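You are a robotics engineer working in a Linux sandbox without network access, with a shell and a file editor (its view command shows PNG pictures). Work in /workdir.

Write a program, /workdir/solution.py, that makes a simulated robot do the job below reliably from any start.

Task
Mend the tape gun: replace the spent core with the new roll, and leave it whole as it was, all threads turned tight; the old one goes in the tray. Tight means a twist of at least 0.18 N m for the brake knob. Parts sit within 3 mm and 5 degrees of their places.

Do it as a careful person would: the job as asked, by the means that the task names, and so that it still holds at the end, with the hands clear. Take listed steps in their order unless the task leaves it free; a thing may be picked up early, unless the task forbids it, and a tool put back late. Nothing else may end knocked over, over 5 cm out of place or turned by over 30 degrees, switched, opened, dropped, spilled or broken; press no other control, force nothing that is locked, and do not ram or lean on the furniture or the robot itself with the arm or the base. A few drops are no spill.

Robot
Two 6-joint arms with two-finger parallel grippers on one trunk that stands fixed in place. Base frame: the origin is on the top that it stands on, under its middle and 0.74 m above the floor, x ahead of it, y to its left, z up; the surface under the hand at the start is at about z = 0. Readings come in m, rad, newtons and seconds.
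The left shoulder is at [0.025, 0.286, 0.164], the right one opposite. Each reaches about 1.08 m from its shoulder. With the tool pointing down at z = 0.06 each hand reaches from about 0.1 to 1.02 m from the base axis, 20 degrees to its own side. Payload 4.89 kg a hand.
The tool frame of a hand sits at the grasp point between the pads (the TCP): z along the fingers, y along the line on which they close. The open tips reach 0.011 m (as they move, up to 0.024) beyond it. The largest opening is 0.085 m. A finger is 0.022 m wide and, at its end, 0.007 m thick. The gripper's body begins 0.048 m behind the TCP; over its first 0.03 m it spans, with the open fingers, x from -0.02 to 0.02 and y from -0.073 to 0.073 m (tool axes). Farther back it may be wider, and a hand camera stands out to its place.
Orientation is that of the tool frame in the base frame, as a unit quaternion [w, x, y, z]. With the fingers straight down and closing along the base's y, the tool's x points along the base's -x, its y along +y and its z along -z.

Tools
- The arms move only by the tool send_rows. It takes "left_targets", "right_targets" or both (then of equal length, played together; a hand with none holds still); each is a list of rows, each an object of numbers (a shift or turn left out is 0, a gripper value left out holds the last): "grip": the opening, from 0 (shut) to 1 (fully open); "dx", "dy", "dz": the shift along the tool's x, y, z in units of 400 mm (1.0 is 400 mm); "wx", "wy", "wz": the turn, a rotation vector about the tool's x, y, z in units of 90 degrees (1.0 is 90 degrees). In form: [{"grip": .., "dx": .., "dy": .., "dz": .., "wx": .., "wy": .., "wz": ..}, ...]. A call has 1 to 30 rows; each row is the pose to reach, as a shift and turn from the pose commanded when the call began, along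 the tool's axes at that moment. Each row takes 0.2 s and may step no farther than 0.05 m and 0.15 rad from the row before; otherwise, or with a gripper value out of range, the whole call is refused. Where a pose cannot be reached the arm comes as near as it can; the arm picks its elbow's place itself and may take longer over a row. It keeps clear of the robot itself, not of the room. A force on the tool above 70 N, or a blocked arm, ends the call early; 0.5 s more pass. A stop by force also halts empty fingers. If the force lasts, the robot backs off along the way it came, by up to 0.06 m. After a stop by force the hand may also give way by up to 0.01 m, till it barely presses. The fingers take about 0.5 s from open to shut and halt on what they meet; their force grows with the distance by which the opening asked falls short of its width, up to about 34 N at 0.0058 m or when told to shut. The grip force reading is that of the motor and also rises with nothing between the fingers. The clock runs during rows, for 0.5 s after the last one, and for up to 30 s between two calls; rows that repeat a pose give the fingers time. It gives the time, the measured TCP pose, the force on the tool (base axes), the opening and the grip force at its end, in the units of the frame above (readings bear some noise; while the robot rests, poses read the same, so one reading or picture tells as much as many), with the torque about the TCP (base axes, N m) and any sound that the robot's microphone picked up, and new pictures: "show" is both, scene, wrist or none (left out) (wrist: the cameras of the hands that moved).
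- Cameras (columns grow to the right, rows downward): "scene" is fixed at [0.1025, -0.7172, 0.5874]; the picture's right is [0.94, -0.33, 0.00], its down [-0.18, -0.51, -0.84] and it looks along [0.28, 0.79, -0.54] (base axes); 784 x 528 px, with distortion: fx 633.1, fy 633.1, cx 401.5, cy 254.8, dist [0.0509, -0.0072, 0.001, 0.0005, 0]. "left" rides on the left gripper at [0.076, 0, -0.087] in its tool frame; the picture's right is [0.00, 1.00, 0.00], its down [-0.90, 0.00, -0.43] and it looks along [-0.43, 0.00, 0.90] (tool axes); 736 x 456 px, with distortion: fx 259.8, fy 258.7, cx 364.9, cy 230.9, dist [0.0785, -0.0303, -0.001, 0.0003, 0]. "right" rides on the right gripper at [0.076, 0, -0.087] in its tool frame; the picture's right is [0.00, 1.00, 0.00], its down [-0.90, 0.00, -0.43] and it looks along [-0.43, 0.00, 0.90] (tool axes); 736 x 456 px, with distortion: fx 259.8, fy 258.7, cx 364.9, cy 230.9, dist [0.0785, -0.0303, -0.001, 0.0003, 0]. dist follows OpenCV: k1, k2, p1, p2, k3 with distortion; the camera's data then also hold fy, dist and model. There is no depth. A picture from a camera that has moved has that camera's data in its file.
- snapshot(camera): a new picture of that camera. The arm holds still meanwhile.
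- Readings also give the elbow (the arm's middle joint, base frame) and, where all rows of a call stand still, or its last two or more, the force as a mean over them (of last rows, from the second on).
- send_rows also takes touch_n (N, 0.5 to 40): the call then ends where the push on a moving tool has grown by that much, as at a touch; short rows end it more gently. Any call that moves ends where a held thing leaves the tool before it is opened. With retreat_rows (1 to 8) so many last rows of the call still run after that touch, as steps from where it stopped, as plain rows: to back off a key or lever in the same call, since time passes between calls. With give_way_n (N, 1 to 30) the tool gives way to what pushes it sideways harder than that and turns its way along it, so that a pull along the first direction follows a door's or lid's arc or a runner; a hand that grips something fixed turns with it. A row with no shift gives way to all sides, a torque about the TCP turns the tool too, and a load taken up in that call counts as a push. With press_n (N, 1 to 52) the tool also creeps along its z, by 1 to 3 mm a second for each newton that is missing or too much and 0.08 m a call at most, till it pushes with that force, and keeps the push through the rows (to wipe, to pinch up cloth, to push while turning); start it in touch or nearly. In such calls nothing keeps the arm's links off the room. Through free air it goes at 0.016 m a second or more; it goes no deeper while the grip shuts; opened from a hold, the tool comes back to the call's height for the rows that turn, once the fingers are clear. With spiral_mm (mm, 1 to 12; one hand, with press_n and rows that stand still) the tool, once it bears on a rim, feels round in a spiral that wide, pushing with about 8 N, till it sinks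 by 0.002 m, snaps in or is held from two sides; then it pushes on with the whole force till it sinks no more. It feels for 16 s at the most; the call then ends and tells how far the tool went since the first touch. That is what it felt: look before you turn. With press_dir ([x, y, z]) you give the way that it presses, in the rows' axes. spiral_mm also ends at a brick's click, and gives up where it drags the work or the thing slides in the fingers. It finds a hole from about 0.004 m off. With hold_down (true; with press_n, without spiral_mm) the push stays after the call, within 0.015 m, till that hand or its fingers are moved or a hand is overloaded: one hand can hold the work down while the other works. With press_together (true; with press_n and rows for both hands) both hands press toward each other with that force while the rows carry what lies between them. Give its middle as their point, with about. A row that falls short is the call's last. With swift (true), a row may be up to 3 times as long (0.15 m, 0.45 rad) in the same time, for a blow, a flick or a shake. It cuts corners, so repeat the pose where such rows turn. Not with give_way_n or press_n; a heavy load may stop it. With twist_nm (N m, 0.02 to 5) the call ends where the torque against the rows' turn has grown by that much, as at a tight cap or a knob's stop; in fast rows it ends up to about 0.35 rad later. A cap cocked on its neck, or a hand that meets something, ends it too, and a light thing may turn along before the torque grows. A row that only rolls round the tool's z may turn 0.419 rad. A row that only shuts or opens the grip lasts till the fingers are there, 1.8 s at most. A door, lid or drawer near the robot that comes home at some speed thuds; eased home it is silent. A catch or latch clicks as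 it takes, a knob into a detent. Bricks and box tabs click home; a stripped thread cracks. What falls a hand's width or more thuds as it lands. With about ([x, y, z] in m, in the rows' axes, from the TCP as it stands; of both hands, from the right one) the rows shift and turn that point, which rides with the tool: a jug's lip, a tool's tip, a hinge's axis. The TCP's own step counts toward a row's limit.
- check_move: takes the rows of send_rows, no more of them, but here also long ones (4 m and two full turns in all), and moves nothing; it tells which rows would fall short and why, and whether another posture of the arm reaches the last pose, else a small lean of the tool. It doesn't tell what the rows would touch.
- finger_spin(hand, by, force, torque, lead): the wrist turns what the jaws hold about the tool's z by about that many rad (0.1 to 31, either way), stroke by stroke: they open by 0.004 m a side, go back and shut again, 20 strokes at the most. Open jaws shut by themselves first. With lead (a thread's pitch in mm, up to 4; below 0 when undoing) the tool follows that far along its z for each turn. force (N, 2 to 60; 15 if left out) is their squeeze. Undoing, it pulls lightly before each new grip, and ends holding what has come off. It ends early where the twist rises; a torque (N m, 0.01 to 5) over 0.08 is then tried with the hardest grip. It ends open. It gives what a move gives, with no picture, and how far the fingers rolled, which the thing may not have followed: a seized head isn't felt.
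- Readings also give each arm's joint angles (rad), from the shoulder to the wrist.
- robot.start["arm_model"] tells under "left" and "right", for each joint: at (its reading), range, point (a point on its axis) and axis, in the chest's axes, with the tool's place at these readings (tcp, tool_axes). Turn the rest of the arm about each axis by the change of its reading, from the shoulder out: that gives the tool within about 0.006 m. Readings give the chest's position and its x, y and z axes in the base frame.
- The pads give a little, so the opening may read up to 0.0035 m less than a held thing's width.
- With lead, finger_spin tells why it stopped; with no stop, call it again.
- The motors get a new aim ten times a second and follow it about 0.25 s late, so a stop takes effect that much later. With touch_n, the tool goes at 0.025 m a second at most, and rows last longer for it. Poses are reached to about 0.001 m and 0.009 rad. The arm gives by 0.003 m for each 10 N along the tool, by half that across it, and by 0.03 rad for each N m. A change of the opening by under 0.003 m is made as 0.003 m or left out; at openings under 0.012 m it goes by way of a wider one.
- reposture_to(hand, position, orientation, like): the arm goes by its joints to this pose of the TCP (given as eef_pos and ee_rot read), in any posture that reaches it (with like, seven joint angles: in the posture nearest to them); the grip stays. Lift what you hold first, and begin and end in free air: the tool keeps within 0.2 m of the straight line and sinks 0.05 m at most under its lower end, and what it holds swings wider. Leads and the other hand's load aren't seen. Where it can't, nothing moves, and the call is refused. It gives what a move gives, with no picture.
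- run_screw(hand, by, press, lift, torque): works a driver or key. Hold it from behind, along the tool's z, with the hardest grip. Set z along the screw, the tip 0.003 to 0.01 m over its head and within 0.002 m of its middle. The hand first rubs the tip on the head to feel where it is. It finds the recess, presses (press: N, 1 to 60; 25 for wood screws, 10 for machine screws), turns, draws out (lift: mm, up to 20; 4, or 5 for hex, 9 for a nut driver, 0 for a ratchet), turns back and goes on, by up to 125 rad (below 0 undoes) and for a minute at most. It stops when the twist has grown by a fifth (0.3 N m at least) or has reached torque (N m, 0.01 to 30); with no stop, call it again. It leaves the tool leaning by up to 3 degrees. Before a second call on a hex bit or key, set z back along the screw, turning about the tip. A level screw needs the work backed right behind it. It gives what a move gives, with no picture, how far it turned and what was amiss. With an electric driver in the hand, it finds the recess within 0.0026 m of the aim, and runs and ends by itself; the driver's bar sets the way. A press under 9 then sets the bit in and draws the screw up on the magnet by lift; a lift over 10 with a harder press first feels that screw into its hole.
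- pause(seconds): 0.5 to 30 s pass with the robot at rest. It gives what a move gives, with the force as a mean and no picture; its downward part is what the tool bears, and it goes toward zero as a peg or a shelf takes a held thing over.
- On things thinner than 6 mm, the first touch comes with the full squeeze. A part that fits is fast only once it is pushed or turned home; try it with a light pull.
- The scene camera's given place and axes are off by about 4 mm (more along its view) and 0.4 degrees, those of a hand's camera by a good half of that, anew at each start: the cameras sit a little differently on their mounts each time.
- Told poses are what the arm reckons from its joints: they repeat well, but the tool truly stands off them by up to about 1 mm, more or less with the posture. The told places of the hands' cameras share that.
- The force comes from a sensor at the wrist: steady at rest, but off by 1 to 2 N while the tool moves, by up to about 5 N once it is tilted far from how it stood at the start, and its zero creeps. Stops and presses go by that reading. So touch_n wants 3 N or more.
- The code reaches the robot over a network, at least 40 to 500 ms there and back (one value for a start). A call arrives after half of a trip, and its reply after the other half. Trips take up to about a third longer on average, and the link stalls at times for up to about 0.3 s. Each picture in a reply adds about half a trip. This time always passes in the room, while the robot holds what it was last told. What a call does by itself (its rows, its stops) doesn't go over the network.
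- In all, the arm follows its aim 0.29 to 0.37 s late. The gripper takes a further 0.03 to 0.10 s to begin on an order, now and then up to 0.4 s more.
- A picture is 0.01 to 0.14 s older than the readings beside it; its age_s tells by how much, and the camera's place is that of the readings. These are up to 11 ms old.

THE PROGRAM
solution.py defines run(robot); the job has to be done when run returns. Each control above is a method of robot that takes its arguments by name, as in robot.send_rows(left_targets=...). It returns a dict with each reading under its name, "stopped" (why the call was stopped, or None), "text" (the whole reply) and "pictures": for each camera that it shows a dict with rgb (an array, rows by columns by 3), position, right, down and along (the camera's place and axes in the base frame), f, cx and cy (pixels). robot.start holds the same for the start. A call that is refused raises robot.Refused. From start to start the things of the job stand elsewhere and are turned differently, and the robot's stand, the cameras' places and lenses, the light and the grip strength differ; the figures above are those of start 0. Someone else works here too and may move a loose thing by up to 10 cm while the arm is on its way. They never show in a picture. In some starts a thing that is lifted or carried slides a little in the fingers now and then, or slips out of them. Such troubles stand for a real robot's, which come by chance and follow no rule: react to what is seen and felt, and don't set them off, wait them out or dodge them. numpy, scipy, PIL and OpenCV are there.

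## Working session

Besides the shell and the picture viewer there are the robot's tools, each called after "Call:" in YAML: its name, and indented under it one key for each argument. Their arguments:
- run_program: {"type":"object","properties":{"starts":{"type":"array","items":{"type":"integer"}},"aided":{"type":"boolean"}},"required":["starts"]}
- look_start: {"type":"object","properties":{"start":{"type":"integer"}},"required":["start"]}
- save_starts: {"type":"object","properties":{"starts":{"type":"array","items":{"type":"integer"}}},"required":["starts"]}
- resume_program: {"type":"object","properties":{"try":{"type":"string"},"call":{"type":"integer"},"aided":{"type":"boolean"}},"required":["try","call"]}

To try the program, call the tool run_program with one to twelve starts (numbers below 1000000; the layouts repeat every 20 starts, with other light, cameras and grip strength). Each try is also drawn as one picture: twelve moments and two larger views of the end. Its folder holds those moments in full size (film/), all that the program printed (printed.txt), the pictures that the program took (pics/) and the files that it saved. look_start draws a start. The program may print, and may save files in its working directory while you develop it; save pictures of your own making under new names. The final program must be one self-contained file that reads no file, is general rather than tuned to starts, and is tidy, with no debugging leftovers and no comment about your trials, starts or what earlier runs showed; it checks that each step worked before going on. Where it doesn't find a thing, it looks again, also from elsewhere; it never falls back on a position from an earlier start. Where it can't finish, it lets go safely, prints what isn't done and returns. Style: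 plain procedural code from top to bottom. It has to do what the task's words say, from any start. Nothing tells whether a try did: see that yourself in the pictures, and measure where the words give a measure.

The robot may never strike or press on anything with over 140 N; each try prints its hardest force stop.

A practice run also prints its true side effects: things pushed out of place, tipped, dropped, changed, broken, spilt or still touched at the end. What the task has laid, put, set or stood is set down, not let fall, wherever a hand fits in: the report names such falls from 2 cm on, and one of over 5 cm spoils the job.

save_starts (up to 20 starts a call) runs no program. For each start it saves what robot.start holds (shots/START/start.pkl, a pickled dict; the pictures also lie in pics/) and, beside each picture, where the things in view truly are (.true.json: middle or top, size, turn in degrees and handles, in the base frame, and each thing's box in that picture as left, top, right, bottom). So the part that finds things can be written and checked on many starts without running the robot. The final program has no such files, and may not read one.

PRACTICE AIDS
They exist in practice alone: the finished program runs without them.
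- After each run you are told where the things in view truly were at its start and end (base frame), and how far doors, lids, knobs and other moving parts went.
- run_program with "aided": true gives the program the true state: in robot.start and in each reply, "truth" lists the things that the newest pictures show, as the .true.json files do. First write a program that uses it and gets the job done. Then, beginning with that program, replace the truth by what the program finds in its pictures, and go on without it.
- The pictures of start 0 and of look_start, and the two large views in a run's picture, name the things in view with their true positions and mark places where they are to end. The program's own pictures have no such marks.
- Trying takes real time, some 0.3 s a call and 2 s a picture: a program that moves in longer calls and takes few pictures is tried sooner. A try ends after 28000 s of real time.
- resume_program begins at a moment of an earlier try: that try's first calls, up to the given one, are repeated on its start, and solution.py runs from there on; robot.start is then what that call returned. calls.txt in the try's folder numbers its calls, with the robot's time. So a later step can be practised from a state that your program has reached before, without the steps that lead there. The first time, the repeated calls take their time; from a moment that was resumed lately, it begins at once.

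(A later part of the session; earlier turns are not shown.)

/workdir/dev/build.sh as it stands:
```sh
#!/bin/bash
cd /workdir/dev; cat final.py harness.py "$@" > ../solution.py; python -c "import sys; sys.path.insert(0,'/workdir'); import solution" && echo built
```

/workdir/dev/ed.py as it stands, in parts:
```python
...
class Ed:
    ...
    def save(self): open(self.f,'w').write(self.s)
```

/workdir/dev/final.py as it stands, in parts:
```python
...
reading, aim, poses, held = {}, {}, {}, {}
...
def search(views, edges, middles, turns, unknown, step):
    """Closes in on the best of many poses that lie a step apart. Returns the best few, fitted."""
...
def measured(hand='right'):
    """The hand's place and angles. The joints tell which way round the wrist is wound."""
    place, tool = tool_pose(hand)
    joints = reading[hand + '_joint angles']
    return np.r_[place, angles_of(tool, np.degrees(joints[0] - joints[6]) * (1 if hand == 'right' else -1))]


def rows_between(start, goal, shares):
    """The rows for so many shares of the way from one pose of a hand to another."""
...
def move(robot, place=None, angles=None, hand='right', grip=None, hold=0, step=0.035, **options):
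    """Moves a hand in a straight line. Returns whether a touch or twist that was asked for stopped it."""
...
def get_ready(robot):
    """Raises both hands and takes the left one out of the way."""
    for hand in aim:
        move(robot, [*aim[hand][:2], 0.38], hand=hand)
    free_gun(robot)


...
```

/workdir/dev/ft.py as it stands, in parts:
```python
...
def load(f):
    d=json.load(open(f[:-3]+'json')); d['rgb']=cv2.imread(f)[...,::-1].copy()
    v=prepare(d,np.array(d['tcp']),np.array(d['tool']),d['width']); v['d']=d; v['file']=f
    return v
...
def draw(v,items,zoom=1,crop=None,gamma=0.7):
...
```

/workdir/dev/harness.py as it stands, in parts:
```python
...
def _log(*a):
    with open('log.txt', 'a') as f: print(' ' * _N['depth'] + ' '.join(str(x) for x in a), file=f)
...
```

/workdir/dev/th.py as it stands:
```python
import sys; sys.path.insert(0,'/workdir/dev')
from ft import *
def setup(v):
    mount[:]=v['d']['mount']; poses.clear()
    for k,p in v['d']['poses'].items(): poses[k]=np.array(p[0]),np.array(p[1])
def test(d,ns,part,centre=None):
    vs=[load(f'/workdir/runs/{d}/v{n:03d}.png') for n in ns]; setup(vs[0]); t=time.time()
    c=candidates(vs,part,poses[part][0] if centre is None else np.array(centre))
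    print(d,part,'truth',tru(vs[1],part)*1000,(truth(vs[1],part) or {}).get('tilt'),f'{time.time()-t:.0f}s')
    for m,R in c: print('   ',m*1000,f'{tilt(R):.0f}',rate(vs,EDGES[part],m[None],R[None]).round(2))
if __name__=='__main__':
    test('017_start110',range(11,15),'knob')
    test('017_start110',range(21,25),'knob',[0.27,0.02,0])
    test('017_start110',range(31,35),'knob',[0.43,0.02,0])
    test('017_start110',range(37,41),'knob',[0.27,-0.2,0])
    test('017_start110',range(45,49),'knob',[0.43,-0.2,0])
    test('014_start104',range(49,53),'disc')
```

Call:
run_program:
  starts: [212,213,214,215,216,217,218,219]

```text
start 212: the program ran to its end; ended at 502 s after 320 calls; force stops 0; side effects: none; picture: runs/019_start212/film.png
truly, at the start (base frame, m): new roll middle [0.263, -0.048, 0.033], turned -108.0 degrees; keeper disc middle [0.407, 0.12, 0.071], turned 80.0 degrees; brake knob middle [0.407, 0.12, 0.087], turned 80.0 degrees; spent core middle [0.407, 0.12, 0.04], turned 80.0 degrees; reload scrap top [0.352, 0.39, 0.013], turned -90.0 degrees; leaflet middle [0.603, 0.1, 0.142], turned -90.0 degrees; tray middle [0.352, 0.39, 0.024], turned -90.0 degrees; tape gun kit board middle [0.432, 0.1, 0.005], turned -90.0 degrees; green tape gun middle [0.335, 0.172, 0.05], turned 80.0 degrees
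truly, at the end (base frame, m): new roll middle [0.408, 0.125, 0.04], turned -108.0 degrees; keeper disc middle [0.408, 0.125, 0.071], turned 78.0 degrees; brake knob middle [0.408, 0.125, 0.087], turned 127.0 degrees; spent core middle [0.352, 0.39, 0.037], turned 80.0 degrees; reload scrap top [0.352, 0.39, 0.013], turned -90.0 degrees; green tape gun middle [0.335, 0.174, 0.05], turned 82.0 degrees; tape gun kit board middle [0.432, 0.1, 0.005], turned -90.0 degrees; leaflet middle [0.603, 0.1, 0.142], turned -90.0 degrees; tray middle [0.352, 0.39, 0.024], turned -90.0 degrees
Trying to put the new roll on: the right hand did not get through.
The tape gun is reloaded.

start 213: the program ran to its end; ended at 511 s after 934 calls; force stops 0; side effects: none; picture: runs/019_start213/film.png
truly, at the start (base frame, m): new roll middle [0.369, -0.239, 0.033], turned 74.0 degrees; keeper disc middle [0.407, -0.08, 0.071], turned 80.0 degrees; brake knob middle [0.407, -0.08, 0.087], turned 80.0 degrees; spent core middle [0.407, -0.08, 0.04], turned 80.0 degrees; reload scrap top [0.352, 0.19, 0.013], turned -90.0 degrees; leaflet middle [0.603, -0.1, 0.142], turned -90.0 degrees; tray middle [0.352, 0.19, 0.024], turned -90.0 degrees; green tape gun middle [0.335, -0.029, 0.05], turned 80.0 degrees; tape gun kit board middle [0.432, -0.1, 0.005], turned -90.0 degrees
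truly, at the end (base frame, m): new roll middle [0.369, -0.239, 0.033], turned 74.0 degrees; keeper disc middle [0.407, -0.078, 0.071], turned 81.0 degrees; brake knob middle [0.453, -0.169, 0.018], turned -161.0 degrees; spent core middle [0.408, -0.078, 0.04], turned 81.0 degrees; reload scrap top [0.352, 0.19, 0.013], turned -90.0 degrees; green tape gun middle [0.335, -0.028, 0.05], turned 81.0 degrees; tape gun kit board middle [0.432, -0.1, 0.005], turned -90.0 degrees; leaflet middle [0.603, -0.1, 0.142], turned -90.0 degrees; tray middle [0.352, 0.19, 0.024], turned -90.0 degrees
Trying to take the disc off: the hand finds no way to hold the disc.
While putting a part down, the hand finds no way to hold the disc.
While putting a part down, the hand finds no way to hold the disc.
While putting a part down, the hand finds no way to hold the disc.
Trying to take the disc off: the hand finds no way to hold the disc.
While putting a part down, the hand finds no way to hold the disc.
While putting a part down, the hand finds no way to hold the disc.
While putting a part down, the hand finds no way to hold the disc.
Trying to take the disc off: the hand finds no way to hold the disc.
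While putting a part down, the hand finds no way to hold the disc.
While putting a part down, the hand finds no way to hold the disc.
While putting a part down, the hand finds no way to hold the disc.
Trying to take the disc off: the hand finds no way to hold the disc.
While putting a part down, the hand finds no way to hold the disc.
While putting a part down, the hand finds no way to hold the disc.
While putting a part down, the hand finds no way to hold the disc.
Trying to take the disc off: the hand finds no way to hold the disc.
While putting a part down, the hand finds no way to hold the disc.
While putting a part down, the hand finds no way to hold the disc.
While putting a part down, the hand finds no way to hold the disc.
Trying to take the disc off: the hand finds no way to hold the disc.
While putting a part down, the hand finds no way to hold the disc.
While putting a part down, the hand finds no way to hold the disc.
While putting a part down, the hand finds no way to hold the disc.
Trying to take the disc off: the hand finds no way to hold the disc.
While putting a part down, the hand finds no way to hold the disc.
While putting a part down, the hand finds no way to hold the disc.
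While putting a part down, the hand finds no way to hold the disc.
Not done: take the disc off; put the spent core in the tray; put the new roll on; put the disc back; screw the knob back tight.

start 214: the program ran to its end; ended at 645 s after 317 calls; force stops 0; side effects: none; picture: runs/019_start214/film.png
truly, at the start (base frame, m): new roll middle [0.301, -0.187, 0.033], turned -43.0 degrees; keeper disc middle [0.407, -0.03, 0.071], turned 80.0 degrees; brake knob middle [0.407, -0.03, 0.087], turned 80.0 degrees; spent core middle [0.407, -0.03, 0.04], turned 80.0 degrees; reload scrap top [0.352, 0.24, 0.013], turned -90.0 degrees; leaflet middle [0.603, -0.05, 0.142], turned -90.0 degrees; tape gun kit board middle [0.432, -0.05, 0.005], turned -90.0 degrees; green tape gun middle [0.335, 0.022, 0.05], turned 80.0 degrees; tray middle [0.352, 0.24, 0.024], turned -90.0 degrees
truly, at the end (base frame, m): new roll middle [0.411, -0.029, 0.04], turned -43.0 degrees; keeper disc middle [0.411, -0.03, 0.071], turned 76.0 degrees; brake knob middle [0.41, -0.029, 0.087], turned -123.0 degrees; spent core middle [0.352, 0.239, 0.037], turned 81.0 degrees; reload scrap top [0.352, 0.24, 0.013], turned -90.0 degrees; green tape gun middle [0.337, 0.02, 0.05], turned 82.0 degrees; tape gun kit board middle [0.432, -0.05, 0.005], turned -90.0 degrees; leaflet middle [0.603, -0.05, 0.142], turned -90.0 degrees; tray middle [0.352, 0.24, 0.024], turned -90.0 degrees
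The tape gun is reloaded.

start 215: the program ran to its end; ended at 689 s after 385 calls; force stops 0; side effects: none; picture: runs/019_start215/film.png
truly, at the start (base frame, m): new roll middle [0.286, -0.076, 0.033], turned -51.0 degrees; keeper disc middle [0.407, 0.07, 0.071], turned 80.0 degrees; brake knob middle [0.407, 0.07, 0.087], turned 80.0 degrees; spent core middle [0.407, 0.07, 0.04], turned 80.0 degrees; reload scrap top [0.352, 0.34, 0.013], turned -90.0 degrees; leaflet middle [0.603, 0.05, 0.142], turned -90.0 degrees; tray middle [0.352, 0.34, 0.024], turned -90.0 degrees; tape gun kit board middle [0.432, 0.05, 0.005], turned -90.0 degrees; green tape gun middle [0.335, 0.122, 0.05], turned 80.0 degrees
truly, at the end (base frame, m): new roll middle [0.409, 0.075, 0.039], turned -43.0 degrees; keeper disc middle [0.409, 0.075, 0.071], turned 82.0 degrees; brake knob middle [0.409, 0.075, 0.087], turned -158.0 degrees; spent core middle [0.351, 0.339, 0.037], turned 81.0 degrees; reload scrap top [0.352, 0.34, 0.013], turned -90.0 degrees; green tape gun middle [0.335, 0.123, 0.05], turned 82.0 degrees; tape gun kit board middle [0.432, 0.05, 0.005], turned -90.0 degrees; leaflet middle [0.603, 0.05, 0.142], turned -90.0 degrees; tray middle [0.352, 0.34, 0.024], turned -90.0 degrees
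Trying to put the new roll on: the roll is no longer where it was.
Trying to put the new roll on: the roll slipped out of the fingers.
The tape gun is reloaded.

start 216: the program ran to its end; ended at 564 s after 327 calls; force stops 0; side effects: none; picture: runs/019_start216/film.png
truly, at the start (base frame, m): new roll middle [0.39, -0.146, 0.033], turned -64.0 degrees; keeper disc middle [0.407, 0.12, 0.071], turned 80.0 degrees; brake knob middle [0.407, 0.12, 0.087], turned 80.0 degrees; spent core middle [0.407, 0.12, 0.04], turned 80.0 degrees; reload scrap top [0.352, 0.39, 0.013], turned -90.0 degrees; tray middle [0.352, 0.39, 0.024], turned -90.0 degrees; leaflet middle [0.603, 0.1, 0.142], turned -90.0 degrees; green tape gun middle [0.335, 0.171, 0.05], turned 80.0 degrees; tape gun kit board middle [0.432, 0.1, 0.005], turned -90.0 degrees
truly, at the end (base frame, m): new roll middle [0.407, 0.12, 0.039], turned -63.0 degrees; keeper disc middle [0.407, 0.12, 0.071], turned 80.0 degrees; brake knob middle [0.407, 0.121, 0.087], turned 64.0 degrees; spent core middle [0.351, 0.39, 0.037], turned 81.0 degrees; reload scrap top [0.352, 0.39, 0.013], turned -90.0 degrees; green tape gun middle [0.335, 0.171, 0.05], turned 81.0 degrees; tape gun kit board middle [0.432, 0.1, 0.005], turned -90.0 degrees; leaflet middle [0.603, 0.1, 0.142], turned -90.0 degrees; tray middle [0.352, 0.39, 0.024], turned -90.0 degrees
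Trying to put the spent core in the tray: the right hand did not get through.
The tape gun is reloaded.

start 217: the program ran to its end; ended at 642 s after 346 calls; force stops 0; side effects: none; picture: runs/019_start217/film.png
truly, at the start (base frame, m): new roll middle [0.286, -0.321, 0.033], turned -41.0 degrees; keeper disc middle [0.407, 0.02, 0.071], turned 80.0 degrees; brake knob middle [0.407, 0.02, 0.087], turned 80.0 degrees; spent core middle [0.407, 0.02, 0.04], turned 80.0 degrees; reload scrap top [0.352, 0.29, 0.013], turned -90.0 degrees; leaflet middle [0.603, 0.0, 0.142], turned -90.0 degrees; tray middle [0.352, 0.29, 0.024], turned -90.0 degrees; green tape gun middle [0.335, 0.071, 0.05], turned 80.0 degrees; tape gun kit board middle [0.432, 0.0, 0.005], turned -90.0 degrees
truly, at the end (base frame, m): new roll middle [0.41, 0.016, 0.039], turned -39.0 degrees; keeper disc middle [0.41, 0.016, 0.071], turned 81.0 degrees; brake knob middle [0.41, 0.017, 0.087], turned -133.0 degrees; spent core middle [0.352, 0.286, 0.037], turned 78.0 degrees; reload scrap top [0.352, 0.29, 0.013], turned -90.0 degrees; green tape gun middle [0.337, 0.067, 0.05], turned 81.0 degrees; tape gun kit board middle [0.432, 0.0, 0.005], turned -90.0 degrees; leaflet middle [0.603, 0.0, 0.142], turned -90.0 degrees; tray middle [0.352, 0.29, 0.024], turned -90.0 degrees
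Trying to put the spent core in the tray: the core does not stand in the tray.
The tape gun is reloaded.

start 218: the program ran to its end; ended at 544 s after 320 calls; force stops 0; side effects: none; picture: runs/019_start218/film.png
truly, at the start (base frame, m): new roll middle [0.372, -0.28, 0.033], turned -40.0 degrees; keeper disc middle [0.407, -0.08, 0.071], turned 80.0 degrees; brake knob middle [0.407, -0.08, 0.087], turned 80.0 degrees; spent core middle [0.407, -0.08, 0.04], turned 80.0 degrees; reload scrap top [0.352, 0.19, 0.013], turned -90.0 degrees; leaflet middle [0.603, -0.1, 0.142], turned -90.0 degrees; tray middle [0.352, 0.19, 0.024], turned -90.0 degrees; tape gun kit board middle [0.432, -0.1, 0.005], turned -90.0 degrees; green tape gun middle [0.335, -0.028, 0.05], turned 80.0 degrees
truly, at the end (base frame, m): new roll middle [0.41, -0.08, 0.04], turned -40.0 degrees; keeper disc middle [0.41, -0.081, 0.071], turned 81.0 degrees; brake knob middle [0.41, -0.08, 0.087], turned -85.0 degrees; spent core middle [0.353, 0.189, 0.037], turned 82.0 degrees; reload scrap top [0.352, 0.19, 0.013], turned -90.0 degrees; green tape gun middle [0.336, -0.031, 0.05], turned 82.0 degrees; tape gun kit board middle [0.432, -0.1, 0.005], turned -90.0 degrees; leaflet middle [0.603, -0.1, 0.142], turned -90.0 degrees; tray middle [0.352, 0.19, 0.024], turned -90.0 degrees
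The tape gun is reloaded.

start 219: the program ran to its end; ended at 521 s after 331 calls; force stops 0; side effects: none; picture: runs/019_start219/film.png
truly, at the start (base frame, m): new roll middle [0.27, -0.325, 0.033], turned -11.0 degrees; keeper disc middle [0.407, -0.03, 0.071], turned 80.0 degrees; brake knob middle [0.407, -0.03, 0.087], turned 80.0 degrees; spent core middle [0.407, -0.03, 0.04], turned 80.0 degrees; reload scrap top [0.352, 0.24, 0.013], turned -90.0 degrees; leaflet middle [0.603, -0.05, 0.142], turned -90.0 degrees; tape gun kit board middle [0.432, -0.05, 0.005], turned -90.0 degrees; tray middle [0.352, 0.24, 0.024], turned -90.0 degrees; green tape gun middle [0.335, 0.021, 0.05], turned 80.0 degrees
truly, at the end (base frame, m): new roll middle [0.411, -0.028, 0.039], turned -10.0 degrees; keeper disc middle [0.411, -0.028, 0.071], turned 82.0 degrees; brake knob middle [0.411, -0.027, 0.087], turned -136.0 degrees; spent core middle [0.353, 0.24, 0.037], turned 80.0 degrees; reload scrap top [0.352, 0.24, 0.013], turned -90.0 degrees; green tape gun middle [0.337, 0.021, 0.05], turned 82.0 degrees; tape gun kit board middle [0.432, -0.05, 0.005], turned -90.0 degrees; leaflet middle [0.603, -0.05, 0.142], turned -90.0 degrees; tray middle [0.352, 0.24, 0.024], turned -90.0 degrees
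Trying to take the disc off: the disc slipped out of the fingers.
The tape gun is reloaded.
```

```bash
cd /workdir; grep -n "!!" runs/019_start213/log.txt | head -3; awk '/take_off\(disc\)/{c++} c==1' runs/019_start213/log.txt | cut -c1-230 | head -60
```

```text
201:!! Trying to take the disc off: the hand finds no way to hold the disc.
231: !! While putting a part down, the hand finds no way to hold the disc.
260: !! While putting a part down, the hand finds no way to hold the disc.
> take_off(disc)
 > confirm(disc)
  . #111 218s r [406.3 -79.6 134.7] [0.3 -0.1 -0.0] F[0.6 -0.2 0.4] T[0.05 0.09 -0.02] w68.5  
  . #112 snap v013
  . #113 221s r [406.3 -79.7 135.1] [80.1 0.0 -0.0] F[0.4 -0.2 0.6] T[0.04 0.09 -0.02] w68.5  
  . #114 snap v014
  = near() disc [407.3 -77.6 70.8] h-0.0 t0.0 q0.79 
  = measure(disc) [407.3 -77.8 71.2] h0.0 t0.8 q0.79  
  = search() gun with knob [407.0 -77.8 0.0] h81.3 t0.0 q0.62  
  = search() gun with disc [407.6 -77.9 -0.0] h81.0 t0.0 q0.74  
  = search() gun with core [408.9 -77.1 0.0] h81.3 t0.0 q0.25  
  = search() gun bare [408.9 -77.3 0.0] h81.2 t0.0 q0.35  
  = stands_at(gun) True [407.6 -77.9 -0.0] h81.0 t0.0 
 > lay_out(disc)
  > pick(disc)
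   = roomiest(disc) [407.3 -77.6 92.3] [81.0 0.0 0.0] 0.0 
   . #116 224s r [406.1 -78.1 135.0] [81.0 0.0 -0.0] F[0.4 0.3 0.5] T[-0.04 0.08 -0.02] w46.4  
   . #117 225s r [406.3 -78.0 127.1] [81.0 0.0 -0.0] F[0.6 -0.1 1.0] T[0.02 0.11 0.00] w46.4  
   . #118 snap v015
   = near() disc [407.5 -77.0 70.8] h-0.0 t0.0 q0.75 
   . #119 226s r [406.4 -78.0 127.2] [81.0 0.0 -0.0] F[0.8 -0.1 1.1] T[0.02 0.13 0.00] w46.4  
   . #120 228s r [407.7 -76.7 127.2] [81.0 0.0 -0.0] F[0.5 -0.3 0.6] T[0.04 0.08 0.00] w46.4  
   . #121 230s r [407.7 -76.5 92.6] [81.0 0.0 -0.0] F[0.8 0.5 0.5] T[-0.05 0.12 0.00] w46.4 {'touch_n': 5} 
   . #122 231s r [407.6 -76.5 92.8] [81.0 0.0 -0.0] F[0.3 0.6 0.5] T[-0.05 0.04 0.00] w25.9  
  = free_spot() [237.6 -317.9 9.0] 
  > set_down()
   . check right hand would fall short: row 8 (row 8: the arm would meet the robot's body; short by 0.034 m and
   . check right hand would fall short: row 8 (row 8: the arm would meet the robot's body; short by 0.034 m and
   . check right hand would fall short: row 8 (row 8: the arm would meet the robot's body; short by 0.034 m and
   . check right hand would fall short: row 8 (row 8: the arm would meet the robot's body; short by 0.034 m and
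   . check right hand would fall short: row 8 (row 8: the arm would meet the robot's body; short by 0.034 m and
   . check right hand would fall short: row 8 (row 8: the arm would meet the robot's body; short by 0.034 m and
   . check right hand would fall short: row 8 (row 8: the arm would meet the robot's body; short by 0.034 m and
   . check right hand would fall short: row 8 (row 8: the arm would meet the robot's body; short by 0.034 m and
   . check right hand would fall short: row 8 (row 8: the arm would meet the robot's body; short by 0.034 m and
   . check right hand would fall short: row 8 (row 8: the arm would meet the robot's body; short by 0.034 m and
   . check right hand would fall short: row 8 (row 8: the arm would meet the robot's body; short by 0.034 m and
   . check right hand would fall short: row 8 (row 8: the arm would meet the robot's body; short by 0.034 m and
   . check right hand would fall short: row 8 (row 8: the arm would meet the robot's body; short by 0.034 m and
   . check right hand would fall short: row 8 (row 8: the arm would meet the robot's body; short by 0.034 m and
   . check right hand would fall short: row 8 (row 8: the arm would meet the robot's body; short by 0.034 m and
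   . check right hand would fall short: row 8 (row 8: the arm would meet the robot's body; short by 0.034 m and
   . check right hand would fall short: row 8 (row 8: the arm would meet the robot's body; short by 0.034 m and
   . check right hand would fall short: row 8 (row 8: the arm would meet the robot's body; short by 0.034 m and
   . check right hand would fall short: row 8 (row 8: the arm would meet the robot's body; short by 0.034 m and
   . check right hand would fall short: row 8 (row 8: the arm would meet the robot's body; short by 0.034 m and
   . check right hand would fall short: row 8 (row 8: the arm would meet the robot's body; short by 0.034 m and
   . check right hand would fall short: row 8 (row 8: the arm would meet the robot's body; short by 0.034 m and
   . check right hand would fall short: row 8 (row 8: the arm would meet the robot's body; short by 0.034 m and
   . check right hand would fall short: row 8 (row 8: the arm would meet the robot's body; short by 0.034 m and
   . check right hand would fall short: row 8 (row 8: the arm would meet the robot's body; short by 0.034 m and
   . check right hand would fall short: row 8 (row 8: the arm would meet the robot's body; short by 0.034 m and
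!! Trying to take the disc off: the hand finds no way to hold the disc.
> back_off()
 = free_spot() [237.6 -317.9 9.0] 
 > set_down()
  . check right hand would fall short: row 8 (row 8: the arm would meet the robot's body; short by 0.034 m and
  . check right hand would fall short: row 8 (row 8: the arm would meet the robot's body; short by 0.034 m and
  . check right hand would fall short: row 8 (row 8: the arm would meet the robot's body; short by 0.034 m and
  . check right hand would fall short: row 8 (row 8: the arm would meet the robot's body; short by 0.034 m and
```

```bash
cd /workdir; for s in 212 216; do echo == $s; grep -B22 -A14 "!! Trying" runs/019_start$s/log.txt | cut -c1-250; done
```

```text
== 212
  . #152 232s r [446.6 116.8 73.6] [80.5 -0.2 -0.1] F[0.0 0.6 0.7] T[-0.10 0.02 0.03] w5.6  
 > set_down()
  = roomiest(core) [391.5 384.3 71.1] [80.6 0.0 -0.0] 0 
  . #154 234s r [446.6 116.8 161.2] [80.5 -0.4 0.1] F[-0.6 0.8 -0.5] T[-0.11 -0.09 0.00] w5.6  
  . #155 237s r [390.8 384.7 160.8] [80.5 -0.4 0.1] F[0.3 0.6 0.2] T[-0.08 0.02 0.00] w5.6  
  . #156 238s r [391.0 384.4 122.4] [80.5 -0.4 0.1] F[0.1 0.9 0.4] T[-0.12 0.01 0.01] w5.6  
  . #157 241s r [391.1 384.1 71.5] [80.5 -0.4 0.1] F[-0.1 0.7 0.9] T[-0.09 -0.04 0.01] w5.6 {'touch_n': 4} stopped in row 2 (right hand): TOUCH; the commanded pose now lies on the row's line, as far along as the tool got
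  . #158 242s r [391.1 384.1 71.4] [80.5 -0.4 0.1] F[-0.2 0.7 0.5] T[-0.09 -0.03 0.01] w17.9  
  . #159 243s r [391.0 383.9 106.4] [80.5 -0.2 0.0] F[0.0 0.0 0.5] T[0.00 -0.01 0.01] w17.9  
 . #160 244s r [390.5 383.6 134.6] [80.5 -0.2 -0.1] F[-0.7 0.7 0.2] T[-0.10 -0.08 0.02] w17.9  
 . #161 245s r [351.1 390.5 134.1] [80.0 0.0 -0.4] F[0.2 0.7 0.7] T[-0.10 0.03 0.01] w68.0  
 . #162 snap v023
 . #163 247s r [351.3 390.5 134.7] [0.1 0.1 -0.3] F[-0.2 0.5 -0.2] T[-0.07 -0.03 0.00] w68.3  
 . #164 snap v024
 = search() tray [351.6 391.0 -0.0] h90.0 t0.0 q0.81  
 = stands_at(tray) True [351.6 391.0 -0.0] h90.0 t0.0 
 > confirm(core)
  = near() core [352.6 390.4 37.4] h-0.0 t0.4 q0.86 
  = measure(core) [352.6 390.7 37.8] h-0.0 t0.6 q0.86  
> put_on(roll)
 > confirm(roll)
  . #165 249s r [340.0 332.8 134.7] [0.2 0.2 -0.3] F[-0.2 0.4 -0.7] T[-0.06 -0.02 0.00] w68.3  right hand out of reach, approached as far as the arm can: row 2 (row 2: the arm would meet the other arm; short by 0.01 m and 0.0 rad)
!! Trying to put the new roll on: the right hand did not get through.
> back_off()
 . #166 250s r [340.0 333.0 134.4] [0.2 0.1 -0.3] F[0.0 0.5 -0.7] T[-0.07 -0.01 0.00] w80.4  
 . #167 251s r [340.3 333.0 219.9] [0.2 0.1 -0.3] F[-0.7 0.6 0.2] T[-0.09 -0.10 0.00] w80.1  
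> put_on(roll)
 > confirm(roll)
  . #168 254s r [260.9 -47.0 134.8] [-0.3 -0.1 0.2] F[-0.6 0.5 0.1] T[-0.08 -0.08 0.01] w68.3  
  . #169 snap v025
  . #170 256s r [261.2 -46.8 134.4] [79.8 -0.2 0.3] F[-0.2 0.6 -0.6] T[-0.08 -0.04 0.01] w68.3  
  . #171 snap v026
  = near() roll [263.8 -46.9 33.0] h-0.0 t0.0 q0.86 
  = measure(roll) [263.8 -47.0 33.0] h-0.0 t0.4 q0.87  
 > lay_out(roll)
 . #172 259s r [406.9 123.5 134.7] [79.7 0.0 0.3] F[-0.8 0.8 0.1] T[-0.11 -0.12 0.01] w68.3  
 . #173 snap v027
== 216
   . #122 213s r [406.2 120.5 127.3] [80.2 0.2 -0.1] F[-0.4 0.4 1.4] T[-0.07 -0.05 0.01] w46.8  
   . #123 215s r [406.1 120.9 92.1] [80.2 0.2 -0.1] F[-0.2 0.2 2.5] T[-0.02 -0.02 0.01] w46.8 {'touch_n': 5} 
   . #124 216s r [406.1 120.8 92.1] [80.3 0.2 -0.1] F[0.6 0.0 2.2] T[-0.06 0.03 0.02] w26.0  
  = free_spot() [261.1 -54.9 9.0] 
  > set_down()
   = roomiest(disc) [261.1 -54.9 37.8] [80.6 -0.0 0.0] 0 
   . #126 218s r [406.2 121.0 131.9] [80.3 -0.1 -0.1] F[0.3 1.2 0.4] T[-0.17 0.05 -0.03] w26.0  
   . #127 220s r [260.7 -54.2 131.4] [80.3 -0.2 -0.1] F[0.2 1.1 0.2] T[-0.14 0.04 0.01] w26.0  
   . #128 221s r [260.8 -53.8 88.9] [80.3 -0.1 -0.1] F[0.8 1.6 1.5] T[-0.23 0.12 0.02] w26.0  
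   . #129 224s r [261.0 -54.4 37.2] [80.3 -0.1 -0.1] F[0.2 0.7 1.4] T[-0.07 0.02 0.00] w26.0 {'touch_n': 4} stopped in row 2 (right hand): TOUCH; the commanded pose now lies on the row's line, as far along as the tool got
   . #130 226s r [261.0 -54.4 37.2] [80.3 -0.1 -0.1] F[0.4 0.6 1.3] T[-0.07 0.07 0.00] w38.0  
   . #131 227s r [260.8 -54.3 72.7] [80.3 -0.1 -0.1] F[0.4 1.7 1.6] T[-0.23 0.07 -0.01] w38.0  
  > confirm(disc)
   . #132 228s r [260.6 -54.4 135.7] [80.3 -0.1 -0.1] F[0.6 1.5 0.5] T[-0.20 0.10 -0.02] w38.0  
   . #133 229s r [260.7 -54.3 135.6] [80.3 -0.1 -0.1] F[0.0 1.6 0.6] T[-0.21 0.02 -0.02] w68.1  
   . #134 snap v016
   . #135 232s r [260.7 -54.4 135.4] [0.1 0.0 -0.2] F[-0.1 0.8 0.9] T[-0.11 0.00 -0.02] w68.1  
   . #136 snap v017
   = near() disc [260.4 -55.0 15.9] h-0.2 t0.1 q0.65 
   = measure(disc) [261.0 -55.1 16.1] h-0.2 t2.0 q0.67  
> discard_core()
 . #137 235s r [327.2 267.4 135.6] [0.1 -0.1 -0.2] F[0.5 0.7 0.9] T[-0.09 0.08 0.01] w68.1  right hand out of reach, approached as far as the arm can: row 10 (row 10: the arm would meet the other arm; short by 0.014 m and 0.0 rad)
!! Trying to put the spent core in the tray: the right hand did not get through.
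> back_off()
 . #138 236s r [327.2 267.0 135.5] [0.1 0.0 -0.2] F[0.6 0.7 0.9] T[-0.10 0.10 0.00] w80.9  
 . #139 238s r [327.2 267.0 219.8] [0.1 0.0 -0.3] F[-0.1 1.0 0.7] T[-0.13 -0.03 -0.01] w80.9  
> discard_core()
 . #140 240s r [351.3 380.6 135.0] [0.1 -0.0 0.2] F[0.8 0.8 1.1] T[-0.11 0.11 0.01] w68.1  
 . #141 snap v018
 . #142 242s r [351.6 381.4 135.0] [80.2 -0.1 0.2] F[0.5 0.1 1.7] T[0.00 0.08 -0.01] w68.1  
 . #143 snap v019
 = search() tray [350.4 389.4 -0.0] h89.7 t0.0 q0.69  
 = stands_at(tray) True [350.4 389.4 -0.0] h89.7 t0.0 
 > confirm(core)
  . #144 245s r [405.6 120.1 134.8] [80.0 0.0 0.2] F[-0.3 0.7 0.8] T[-0.09 -0.01 0.01] w68.1  
  . #145 snap v020
  . #146 247s r [405.5 120.3 134.7] [-0.2 0.1 0.1] F[0.6 1.6 1.1] T[-0.22 0.11 -0.01] w68.1  
```

```bash
cd /workdir; for s in 217; do echo == $s; grep -B50 -A50 "!! Trying" runs/019_start$s/log.txt | cut -c1-220; done
```

```text
== 217
   . #134 snap v017
   = near() disc [238.0 -161.4 15.3] h-0.1 t0.2 q0.69 
   = measure(disc) [238.2 -161.5 15.7] h-0.1 t1.2 q0.72  
> discard_core()
 . #135 258s r [349.5 282.6 133.2] [0.0 -0.5 -0.2] F[0.5 -0.2 0.1] T[0.02 0.06 -0.02] w67.7  
 . #136 snap v018
 . #137 261s r [349.5 282.4 133.9] [80.3 -0.2 -0.3] F[0.1 0.0 0.3] T[-0.01 0.01 -0.01] w67.7  
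 . #138 snap v019
 = search() tray [352.0 286.7 -0.0] h90.3 t0.0 q0.73  
 = stands_at(tray) True [352.0 286.7 -0.0] h90.3 t0.0 
 > confirm(core)
  . #139 265s r [406.5 19.4 134.9] [80.2 -0.0 -0.2] F[0.1 -0.7 0.6] T[0.10 0.02 -0.02] w67.7  
  . #140 snap v020
  . #141 268s r [406.4 19.5 134.7] [0.1 -0.3 -0.0] F[-0.2 0.1 0.6] T[-0.03 -0.03 -0.02] w67.7  
  . #142 snap v021
  = near() core [407.6 18.6 39.5] h0.0 t0.0 q0.87 
  = measure(core) [407.7 18.7 39.2] h-0.0 t0.2 q0.88  
  = search() gun with knob [407.1 18.8 0.0] h81.0 t0.0 q0.37  
  = search() gun with disc [407.8 18.0 -0.0] h80.6 t0.0 q0.41  
  = search() gun with core [407.6 18.6 -0.0] h80.9 t0.0 q0.76  
  = search() gun bare [407.8 19.4 0.0] h81.2 t0.0 q0.56  
  = stands_at(gun) True [407.6 18.6 -0.0] h80.9 t0.0 
 > pick(core)
  = roomiest(core) [447.4 12.2 73.5] [80.9 -0.0 -0.0] 0.0 
  . #144 273s r [447.1 13.2 135.0] [80.9 -0.1 -0.1] F[0.4 0.2 0.1] T[-0.04 0.06 -0.02] w21.8  
  . #145 274s r [446.9 13.0 108.0] [80.8 -0.1 -0.1] F[-0.1 0.0 0.0] T[-0.02 -0.01 0.00] w21.8  
  . #146 snap v022
  = near() core [407.6 18.7 39.5] h0.0 t0.0 q0.88 
  . #147 276s r [446.8 12.9 108.1] [80.8 -0.1 -0.1] F[-0.3 -0.1 -0.3] T[0.00 -0.04 0.01] w21.8  
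  . #148 277s r [447.6 12.4 109.3] [81.2 -0.1 -0.1] F[-0.2 0.1 -0.3] T[-0.01 -0.02 -0.01] w21.8  
  . #149 280s r [447.7 12.5 74.0] [81.2 -0.1 -0.1] F[0.6 -0.4 0.5] T[0.04 0.09 0.00] w21.8 {'touch_n': 5} 
  . #150 281s r [447.7 12.5 74.1] [81.2 -0.1 -0.1] F[0.1 -0.3 0.6] T[0.10 -0.02 -0.02] w5.1  
 > set_down()
  = roomiest(core) [391.7 280.4 71.5] [80.9 0.0 -0.0] 0 
  . #152 284s r [447.4 12.9 162.2] [81.2 -0.1 -0.1] F[0.3 -0.4 -0.7] T[0.05 0.05 -0.02] w5.1  
  . #153 287s r [390.4 280.9 161.4] [81.2 -0.1 -0.1] F[-0.1 -1.1 -0.6] T[0.15 -0.03 -0.02] w5.1  
  . #154 288s r [390.7 280.6 123.3] [81.2 -0.1 -0.1] F[0.5 0.0 -0.3] T[-0.01 0.06 -0.01] w5.1  
  . #155 292s r [390.7 280.1 66.0] [81.2 -0.1 -0.1] F[0.3 -0.4 1.5] T[0.03 0.05 0.01] w5.1 {'touch_n': 4} stopped in row 2 (right hand): TOUCH; the commanded pose now lies on the row's line, as far along as the tool got
  . #156 293s r [390.7 280.1 66.0] [81.2 -0.1 -0.1] F[0.4 0.1 1.0] T[-0.02 0.08 0.01] w16.7  
  . #157 294s r [390.7 280.1 101.2] [81.2 -0.1 -0.1] F[0.3 0.9 -0.1] T[-0.11 0.05 -0.01] w16.7  
 . #158 296s r [390.7 280.1 135.0] [81.2 -0.1 -0.1] F[0.9 0.2 -0.6] T[-0.02 0.13 -0.04] w16.7  
 . #159 297s r [352.2 287.5 135.0] [80.0 -0.2 -0.1] F[1.0 0.5 0.2] T[-0.07 0.14 -0.01] w68.3  
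 . #160 snap v023
 . #161 300s r [352.4 287.6 134.8] [-0.0 -0.2 0.1] F[1.2 -0.1 0.0] T[0.03 0.20 -0.01] w68.3  
 . #162 snap v024
 = search() tray [351.9 287.7 -0.0] h90.0 t0.0 q0.73  
 = stands_at(tray) True [351.9 287.7 -0.0] h90.0 t0.0 
 > confirm(core)
  = near() core [354.2 287.6 31.4] h0.3 t0.1 q0.53 
  = measure(core) [355.6 288.0 30.3] h0.2 t6.7 q0.68  
!! Trying to put the spent core in the tray: the core does not stand in the tray.
> back_off()
 . #163 302s r [352.4 287.6 134.9] [0.1 -0.2 0.1] F[0.8 -0.3 -0.1] T[0.03 0.13 -0.02] w80.2  
 . #164 304s r [352.1 287.0 220.5] [0.1 -0.2 -0.0] F[0.0 0.6 -0.1] T[-0.09 0.01 -0.04] w80.2  
> discard_core()
 . #165 306s r [352.3 287.3 135.5] [-0.3 0.2 -0.2] F[-0.1 -0.1 0.0] T[0.01 -0.01 -0.01] w68.3  
 . #166 snap v025
 . #167 308s r [352.1 287.4 135.2] [79.9 0.2 -0.0] F[0.4 -0.2 0.3] T[0.02 0.05 -0.01] w68.3  
 . #168 snap v026
 = search() tray [351.9 287.4 -0.0] h90.0 t0.0 q0.74  
 = stands_at(tray) True [351.9 287.4 -0.0] h90.0 t0.0 
 > confirm(core)
  . #169 310s r [355.5 287.0 135.3] [79.9 0.2 -0.0] F[-0.2 0.4 -0.5] T[-0.08 -0.02 -0.02] w68.3  
  . #170 snap v027
  . #171 313s r [355.1 287.2 135.2] [-0.5 0.1 -0.2] F[0.0 -0.3 0.7] T[0.05 0.00 -0.01] w68.3  
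  . #172 snap v028
  = near() core [355.7 288.0 30.3] h0.2 t6.7 q0.67 
  = measure(core) [355.7 288.5 30.1] h0.2 t7.3 q0.69  
 > pick(core)
  = roomiest(core) [391.9 279.4 67.4] [80.9 4.4 -5.8] 0.0 
  . #174 317s r [388.4 276.4 135.4] [80.7 4.5 -5.8] F[-0.2 0.0 0.4] T[0.01 0.00 -0.01] w21.8  
  . #175 319s r [388.2 276.2 102.4] [80.6 4.4 -5.7] F[-0.1 0.7 0.2] T[-0.12 -0.01 -0.04] w21.8  
  . #176 snap v029
  = near() core [355.1 291.0 30.2] h0.2 t7.3 q0.50 
  . #177 321s r [388.2 278.5 102.7] [80.6 4.4 -5.7] F[0.1 -0.3 0.0] T[0.03 0.03 -0.01] w21.8  
  . #178 322s r [387.9 279.7 101.4] [81.0 4.4 -5.7] F[0.7 0.0 0.3] T[0.00 0.12 -0.02] w21.8  
  . #179 324s r [391.6 281.9 66.9] [81.1 4.5 -5.6] F[-0.3 0.3 0.8] T[-0.05 -0.01 -0.01] w21.8 {'touch_n': 5} 
  . #180 326s r [390.6 282.4 69.7] [81.0 4.9 -5.3] F[1.4 1.1 5.5] T[0.07 0.45 -0.10] w6.1  
 > set_down()
  = roomiest(core) [391.7 281.0 70.4] [80.9 0.0 0.0] 0 
  . #182 328s r [390.9 282.4 86.3] [81.1 4.5 -6.0] F[0.9 -0.2 -0.6] T[0.05 0.11 0.01] w5.4  
  . #183 329s r [390.4 280.5 122.2] [81.1 0.2 -0.4] F[0.7 -0.1 -0.8] T[0.01 0.10 0.00] w5.4  
  . #184 332s r [391.0 281.1 70.3] [81.2 0.2 -0.4] F[0.2 0.1 1.3] T[-0.03 0.07 0.00] w5.4 {'touch_n': 4} stopped in row 2 (right hand): TOUCH; the commanded pose now lies on the row's line, as far along as the tool got
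  . #185 334s r [391.1 281.2 70.3] [81.1 0.2 -0.4] F[0.6 0.2 0.4] T[-0.03 0.09 -0.01] w18.0  
  . #186 335s r [391.0 281.4 106.2] [81.1 0.2 -0.4] F[1.0 0.1 -0.4] T[-0.02 0.15 -0.03] w18.0  
 . #187 336s r [391.0 281.2 136.0] [81.1 0.2 -0.4] F[0.4 0.7 -1.0] T[-0.10 0.06 -0.04] w18.0  
 . #188 338s r [352.5 288.0 136.1] [80.0 0.0 0.2] F[0.3 0.0 -0.2] T[0.02 0.05 -0.04] w68.0  
 . #189 snap v030
 . #190 341s r [352.7 287.8 135.6] [-0.1 0.0 0.3] F[0.7 0.0 -0.5] T[0.01 0.10 -0.01] w68.3  
 . #191 snap v031
 = search() tray [351.9 287.9 -0.0] h90.1 t0.0 q0.74  
 = stands_at(tray) True [351.9 287.9 -0.0] h90.1 t0.0 
 > confirm(core)
  = near() core [352.7 284.2 36.6] h0.3 t0.5 q0.83 
  = measure(core) [352.7 284.1 37.2] h0.3 t0.9 q0.83  
> put_on(roll)
 > confirm(roll)
  . #192 346s r [281.7 -326.5 136.8] [-0.0 0.1 0.3] F[1.2 0.1 -0.1] T[-0.02 0.18 -0.03] w68.3  
  . #193 snap v032
  . #194 349s r [282.2 -326.8 136.8] [79.9 -0.3 0.4] F[0.2 0.4 0.6] T[-0.08 0.04 -0.02] w68.3  
  . #195 snap v033
```

```bash
cd /workdir/dev; python - <<'E'
from th import *
ims=[]
for n in (23,24,30,31):
    v=load(f'/workdir/runs/019_start217/v{n:03d}.png'); setup(v)
    c=np.array([0.3525,0.287,0.037])
    ims.append(draw(v,[],zoom=2,crop=(c,130)))
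save(ims,2)
E
```

```text
(no output)
```

View /tmp/m.png

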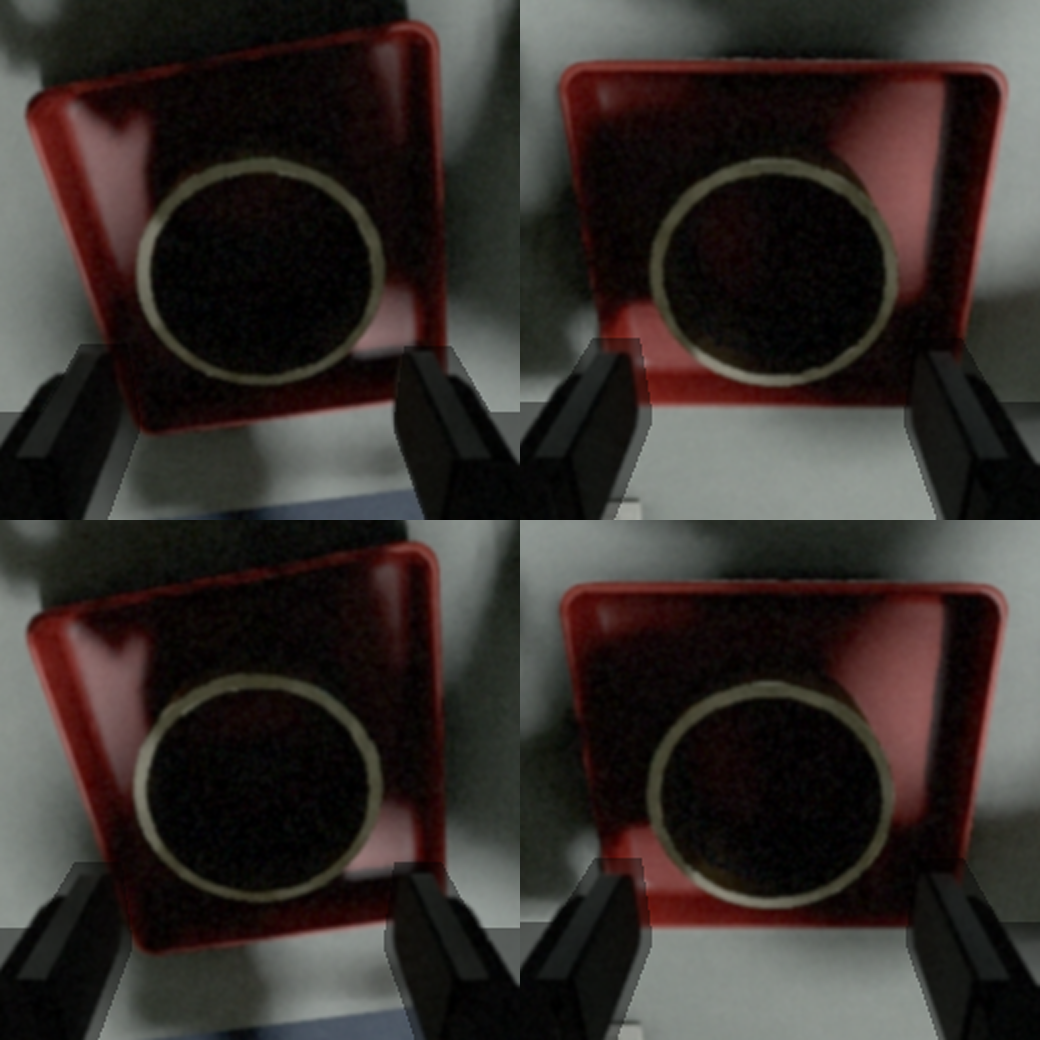

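```bash
cd /workdir/dev; cat > x4.py <<'E'

import re
def _scan(robot, tag, zs=(0.03, 0.135, 0.22), yaws=(-90, 0, 40, 80, 165)):
    for z in zs:
        for yaw in yaws:
            out = []
            for y in np.arange(-0.5, 0.51, 0.1):
                start = aim['right']; rows = []
                xs = 0.40 - 0.01 * np.arange(26)
                for share in (0.25, 0.5, 0.75):
                    rows += rows_between(start, np.r_[0.42, y, z, yaw, 0, 0], [share])
                for x in xs: rows += rows_between(start, np.r_[x, y, z, yaw, 0, 0], [1])
                t = robot.check_move(right_targets=rows); t = t if isinstance(t, str) else t['text']
                m = re.search(r'fall short: rows? (\d+).*?\(row \d+: ([^;]*)', t)
                out.append(f"{(xs[max(int(m.group(1)) - 4, 0)] * 100):.0f}{'B' if 'body' in m.group(2) else 'O' if 'other' in m.group(2) else 'S' if 'itself' in m.group(2) else '?'}" if m else ' --')
            _log(tag, f'z{z} yaw{yaw:4d}', ' '.join(out))
def _x(robot):
    reading.update(robot.start); aim.update(left=measured('left'), right=measured('right'))
    get_ready(robot)
    move(robot, [0.42, 0, 0.25], [40, 0, 0])
    _log(reading['left_elbow'], reading['left_joint angles'])
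    _scan(robot, 'A')
    for tag, p in (('B', [0.2, 0.7, 0.36]), ('C', [0.45, 0.62, 0.5])):
        move(robot, p, [0, 0, 0], 'left')
        _log(reading['left_elbow'], reading['left_joint angles'])
        _scan(robot, tag, (0.135,), (0, 80))
    t = robot.check_move(right_targets=rows_between(aim['right'], np.r_[0.2, -0.3, 0.03, 80, 0, 0], np.arange(1, 9) / 8)); _log(repr(t))
def run(robot):
    try: _x(robot)
    except Exception: _log(traceback.format_exc())
E
./build.sh x4.py
```

```text
built
```

Call:
run_program:
  starts: [213]
  aided: true

```text
start 213: the program ran to its end; ended at 64 s after 218 calls; force stops 0; side effects: none; picture: runs/020_start213/film.png
truly, at the start (base frame, m): new roll middle [0.369, -0.239, 0.033], turned 74.0 degrees; keeper disc middle [0.407, -0.08, 0.071], turned 80.0 degrees; brake knob middle [0.407, -0.08, 0.087], turned 80.0 degrees; spent core middle [0.407, -0.08, 0.04], turned 80.0 degrees; reload scrap top [0.352, 0.19, 0.013], turned -90.0 degrees; leaflet middle [0.603, -0.1, 0.142], turned -90.0 degrees; tray middle [0.352, 0.19, 0.024], turned -90.0 degrees; green tape gun middle [0.335, -0.029, 0.05], turned 80.0 degrees; tape gun kit board middle [0.432, -0.1, 0.005], turned -90.0 degrees
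truly, at the end (base frame, m): new roll middle [0.369, -0.239, 0.033], turned 74.0 degrees; keeper disc middle [0.407, -0.08, 0.071], turned 80.0 degrees; brake knob middle [0.407, -0.08, 0.087], turned 80.0 degrees; spent core middle [0.407, -0.08, 0.04], turned 80.0 degrees; reload scrap top [0.352, 0.19, 0.013], turned -90.0 degrees; green tape gun middle [0.335, -0.029, 0.05], turned 80.0 degrees; leaflet middle [0.603, -0.1, 0.142], turned -90.0 degrees; tape gun kit board middle [0.432, -0.1, 0.005], turned -90.0 degrees; tray middle [0.352, 0.19, 0.024], turned -90.0 degrees
```

```bash
cd /workdir; cat runs/020_start213/log.txt
```

```text
[-0.0232, 0.286, 0.5591] [-0.97, -0.379, 0.0, 1.89, 1.513, 1.571, -0.97]
A z0.03 yaw -90 29B 30B 27B 17B  --  --  -- 24O 30O 31O 40?
A z0.03 yaw   0 29B 30B 27B 17B  --  --  --  -- 34O 33O 40?
A z0.03 yaw  40 29B 30B 27B 17B  --  --  --  -- 29O 33O 40?
A z0.03 yaw  80 29B 30B 27B 17B  --  --  -- 18O 30O 31O 40?
A z0.03 yaw 165 40? 40? 27B 17B  --  --  --  -- 29O 31O 40?
A z0.135 yaw -90 23B 25B 23B  --  --  --  -- 24O 32O 31O 40?
A z0.135 yaw   0 24B 24B 22B  --  --  --  -- 23O 33O 30O 40?
A z0.135 yaw  40 25B 26B 20B  --  --  --  -- 25O 31O 31O 40?
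A z0.135 yaw  80 23B 26B 23B  --  --  --  -- 21O 32O 30O 40?
A z0.135 yaw 165 40? 40? 19B  --  --  --  -- 22O 29O 28O 40?
A z0.22 yaw -90 23B 23B 19B  --  --  -- 16O 22O 30O 40? 40?
A z0.22 yaw   0 23B 23B 15B  --  --  -- 16O 22O 28O 40? 40?
A z0.22 yaw  40 23B 23B 18B  --  --  -- 16O 23O 28O 40? 40?
A z0.22 yaw  80 23B 23B 19B  --  --  -- 16O 22O 30O 40? 40?
A z0.22 yaw 165 40? 40? 15B  --  --  -- 16O 22O 26O 40? 40?
[0.0631, 0.2162, 0.537] [-1.553, -0.501, 0.0, 1.904, 1.403, 1.567, -1.553]
B z0.135 yaw   0 24B 24B 22B  --  --  --  -- 27O 31O 37O 40?
B z0.135 yaw  80 23B 26B 23B  --  --  --  -- 27O 31O 35O 40?
[0.0339, 0.3851, 0.5869] [-0.782, -0.101, 0.0, 1.267, 1.166, 1.573, -0.782]
C z0.135 yaw   0 24B 24B 22B  --  --  --  -- 23O 32O 27O 40?
C z0.135 yaw  80 23B 26B 23B  --  --  --  -- 21O 30O 27O 40?
{'stopped': None, 'text': "right hand would fall short: row 8 (row 8: the arm would meet the robot's body; short by 0.048 m and 0.07 rad; no clear posture reaches the last pose from here; it does with the tool turned by [-0.209, -0.157, 0.0] rad about the base axes)", 'right hand would fall short': "row 8 (row 8: the arm would meet the robot's body; short by 0.048 m and 0.07 rad; no clear posture reaches the last pose from here; it does with the tool turned by [-0.209, -0.157, 0.0] rad about the base axes)", 'truth': [{'name': 'new roll', 'centre': [0.369, -0.239, 0.033], 'size': [0.116, 0.116, 0.048], 'yaw': 74.0, 'tilt': 0, 'foot_top_z': [0.009, 0.057]}, {'name': 'keeper disc', 'centre': [0.407, -0.08, 0.071], 'size': [0.094, 0.094, 0.015], 'yaw': 80.0, 'tilt': 0, 'foot_top_z': [0.063, 0.078]}, {'name': 'brake knob', 'centre': [0.407, -0.08, 0.087], 'size': [0.03, 0.029, 0.018], 'yaw': 80.0, 'tilt': 0, 'foot_top_z': [0.078, 0.096]}, {'name': 'spent core', 'centre': [0.407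, -0.08, 0.04], 'size': [0.085, 0.085, 0.048], 'yaw': 80.0, 'tilt': 0, 'foot_top_z': [0.015, 0.064]}, {'name': 'reload scrap', 'top': [0.352, 0.19, 0.013], 'size': [0.144, 0.134], 'yaw': -90.0}, {'name': 'green tape gun', 'centre': [0.335, -0.029, 0.05], 'size': [0.165, 0.248, 0.082], 'yaw': 80.0, 'tilt': 0, 'foot_top_z': [0.009, 0.091]}, {'name': 'leaflet', 'centre': [0.603, -0.1, 0.142], 'size': [0.42, 0.193, 0.265], 'yaw': -90.0, 'tilt': 0, 'foot_top_z': [0.009, 0.274]}, {'name': 'tape gun kit board', 'centre': [0.432, -0.1, 0.005], 'size': [0.9, 0.54, 0.009], 'yaw': -90.0, 'tilt': 0, 'foot_top_z': [0.0, 0.009]}, {'name': 'tray', 'centre': [0.352, 0.19, 0.024], 'size': [0.15, 0.14, 0.03], 'yaw': -90.0, 'tilt': 0, 'foot_top_z': [0.009, 0.039]}], 'pictures': {}}
```

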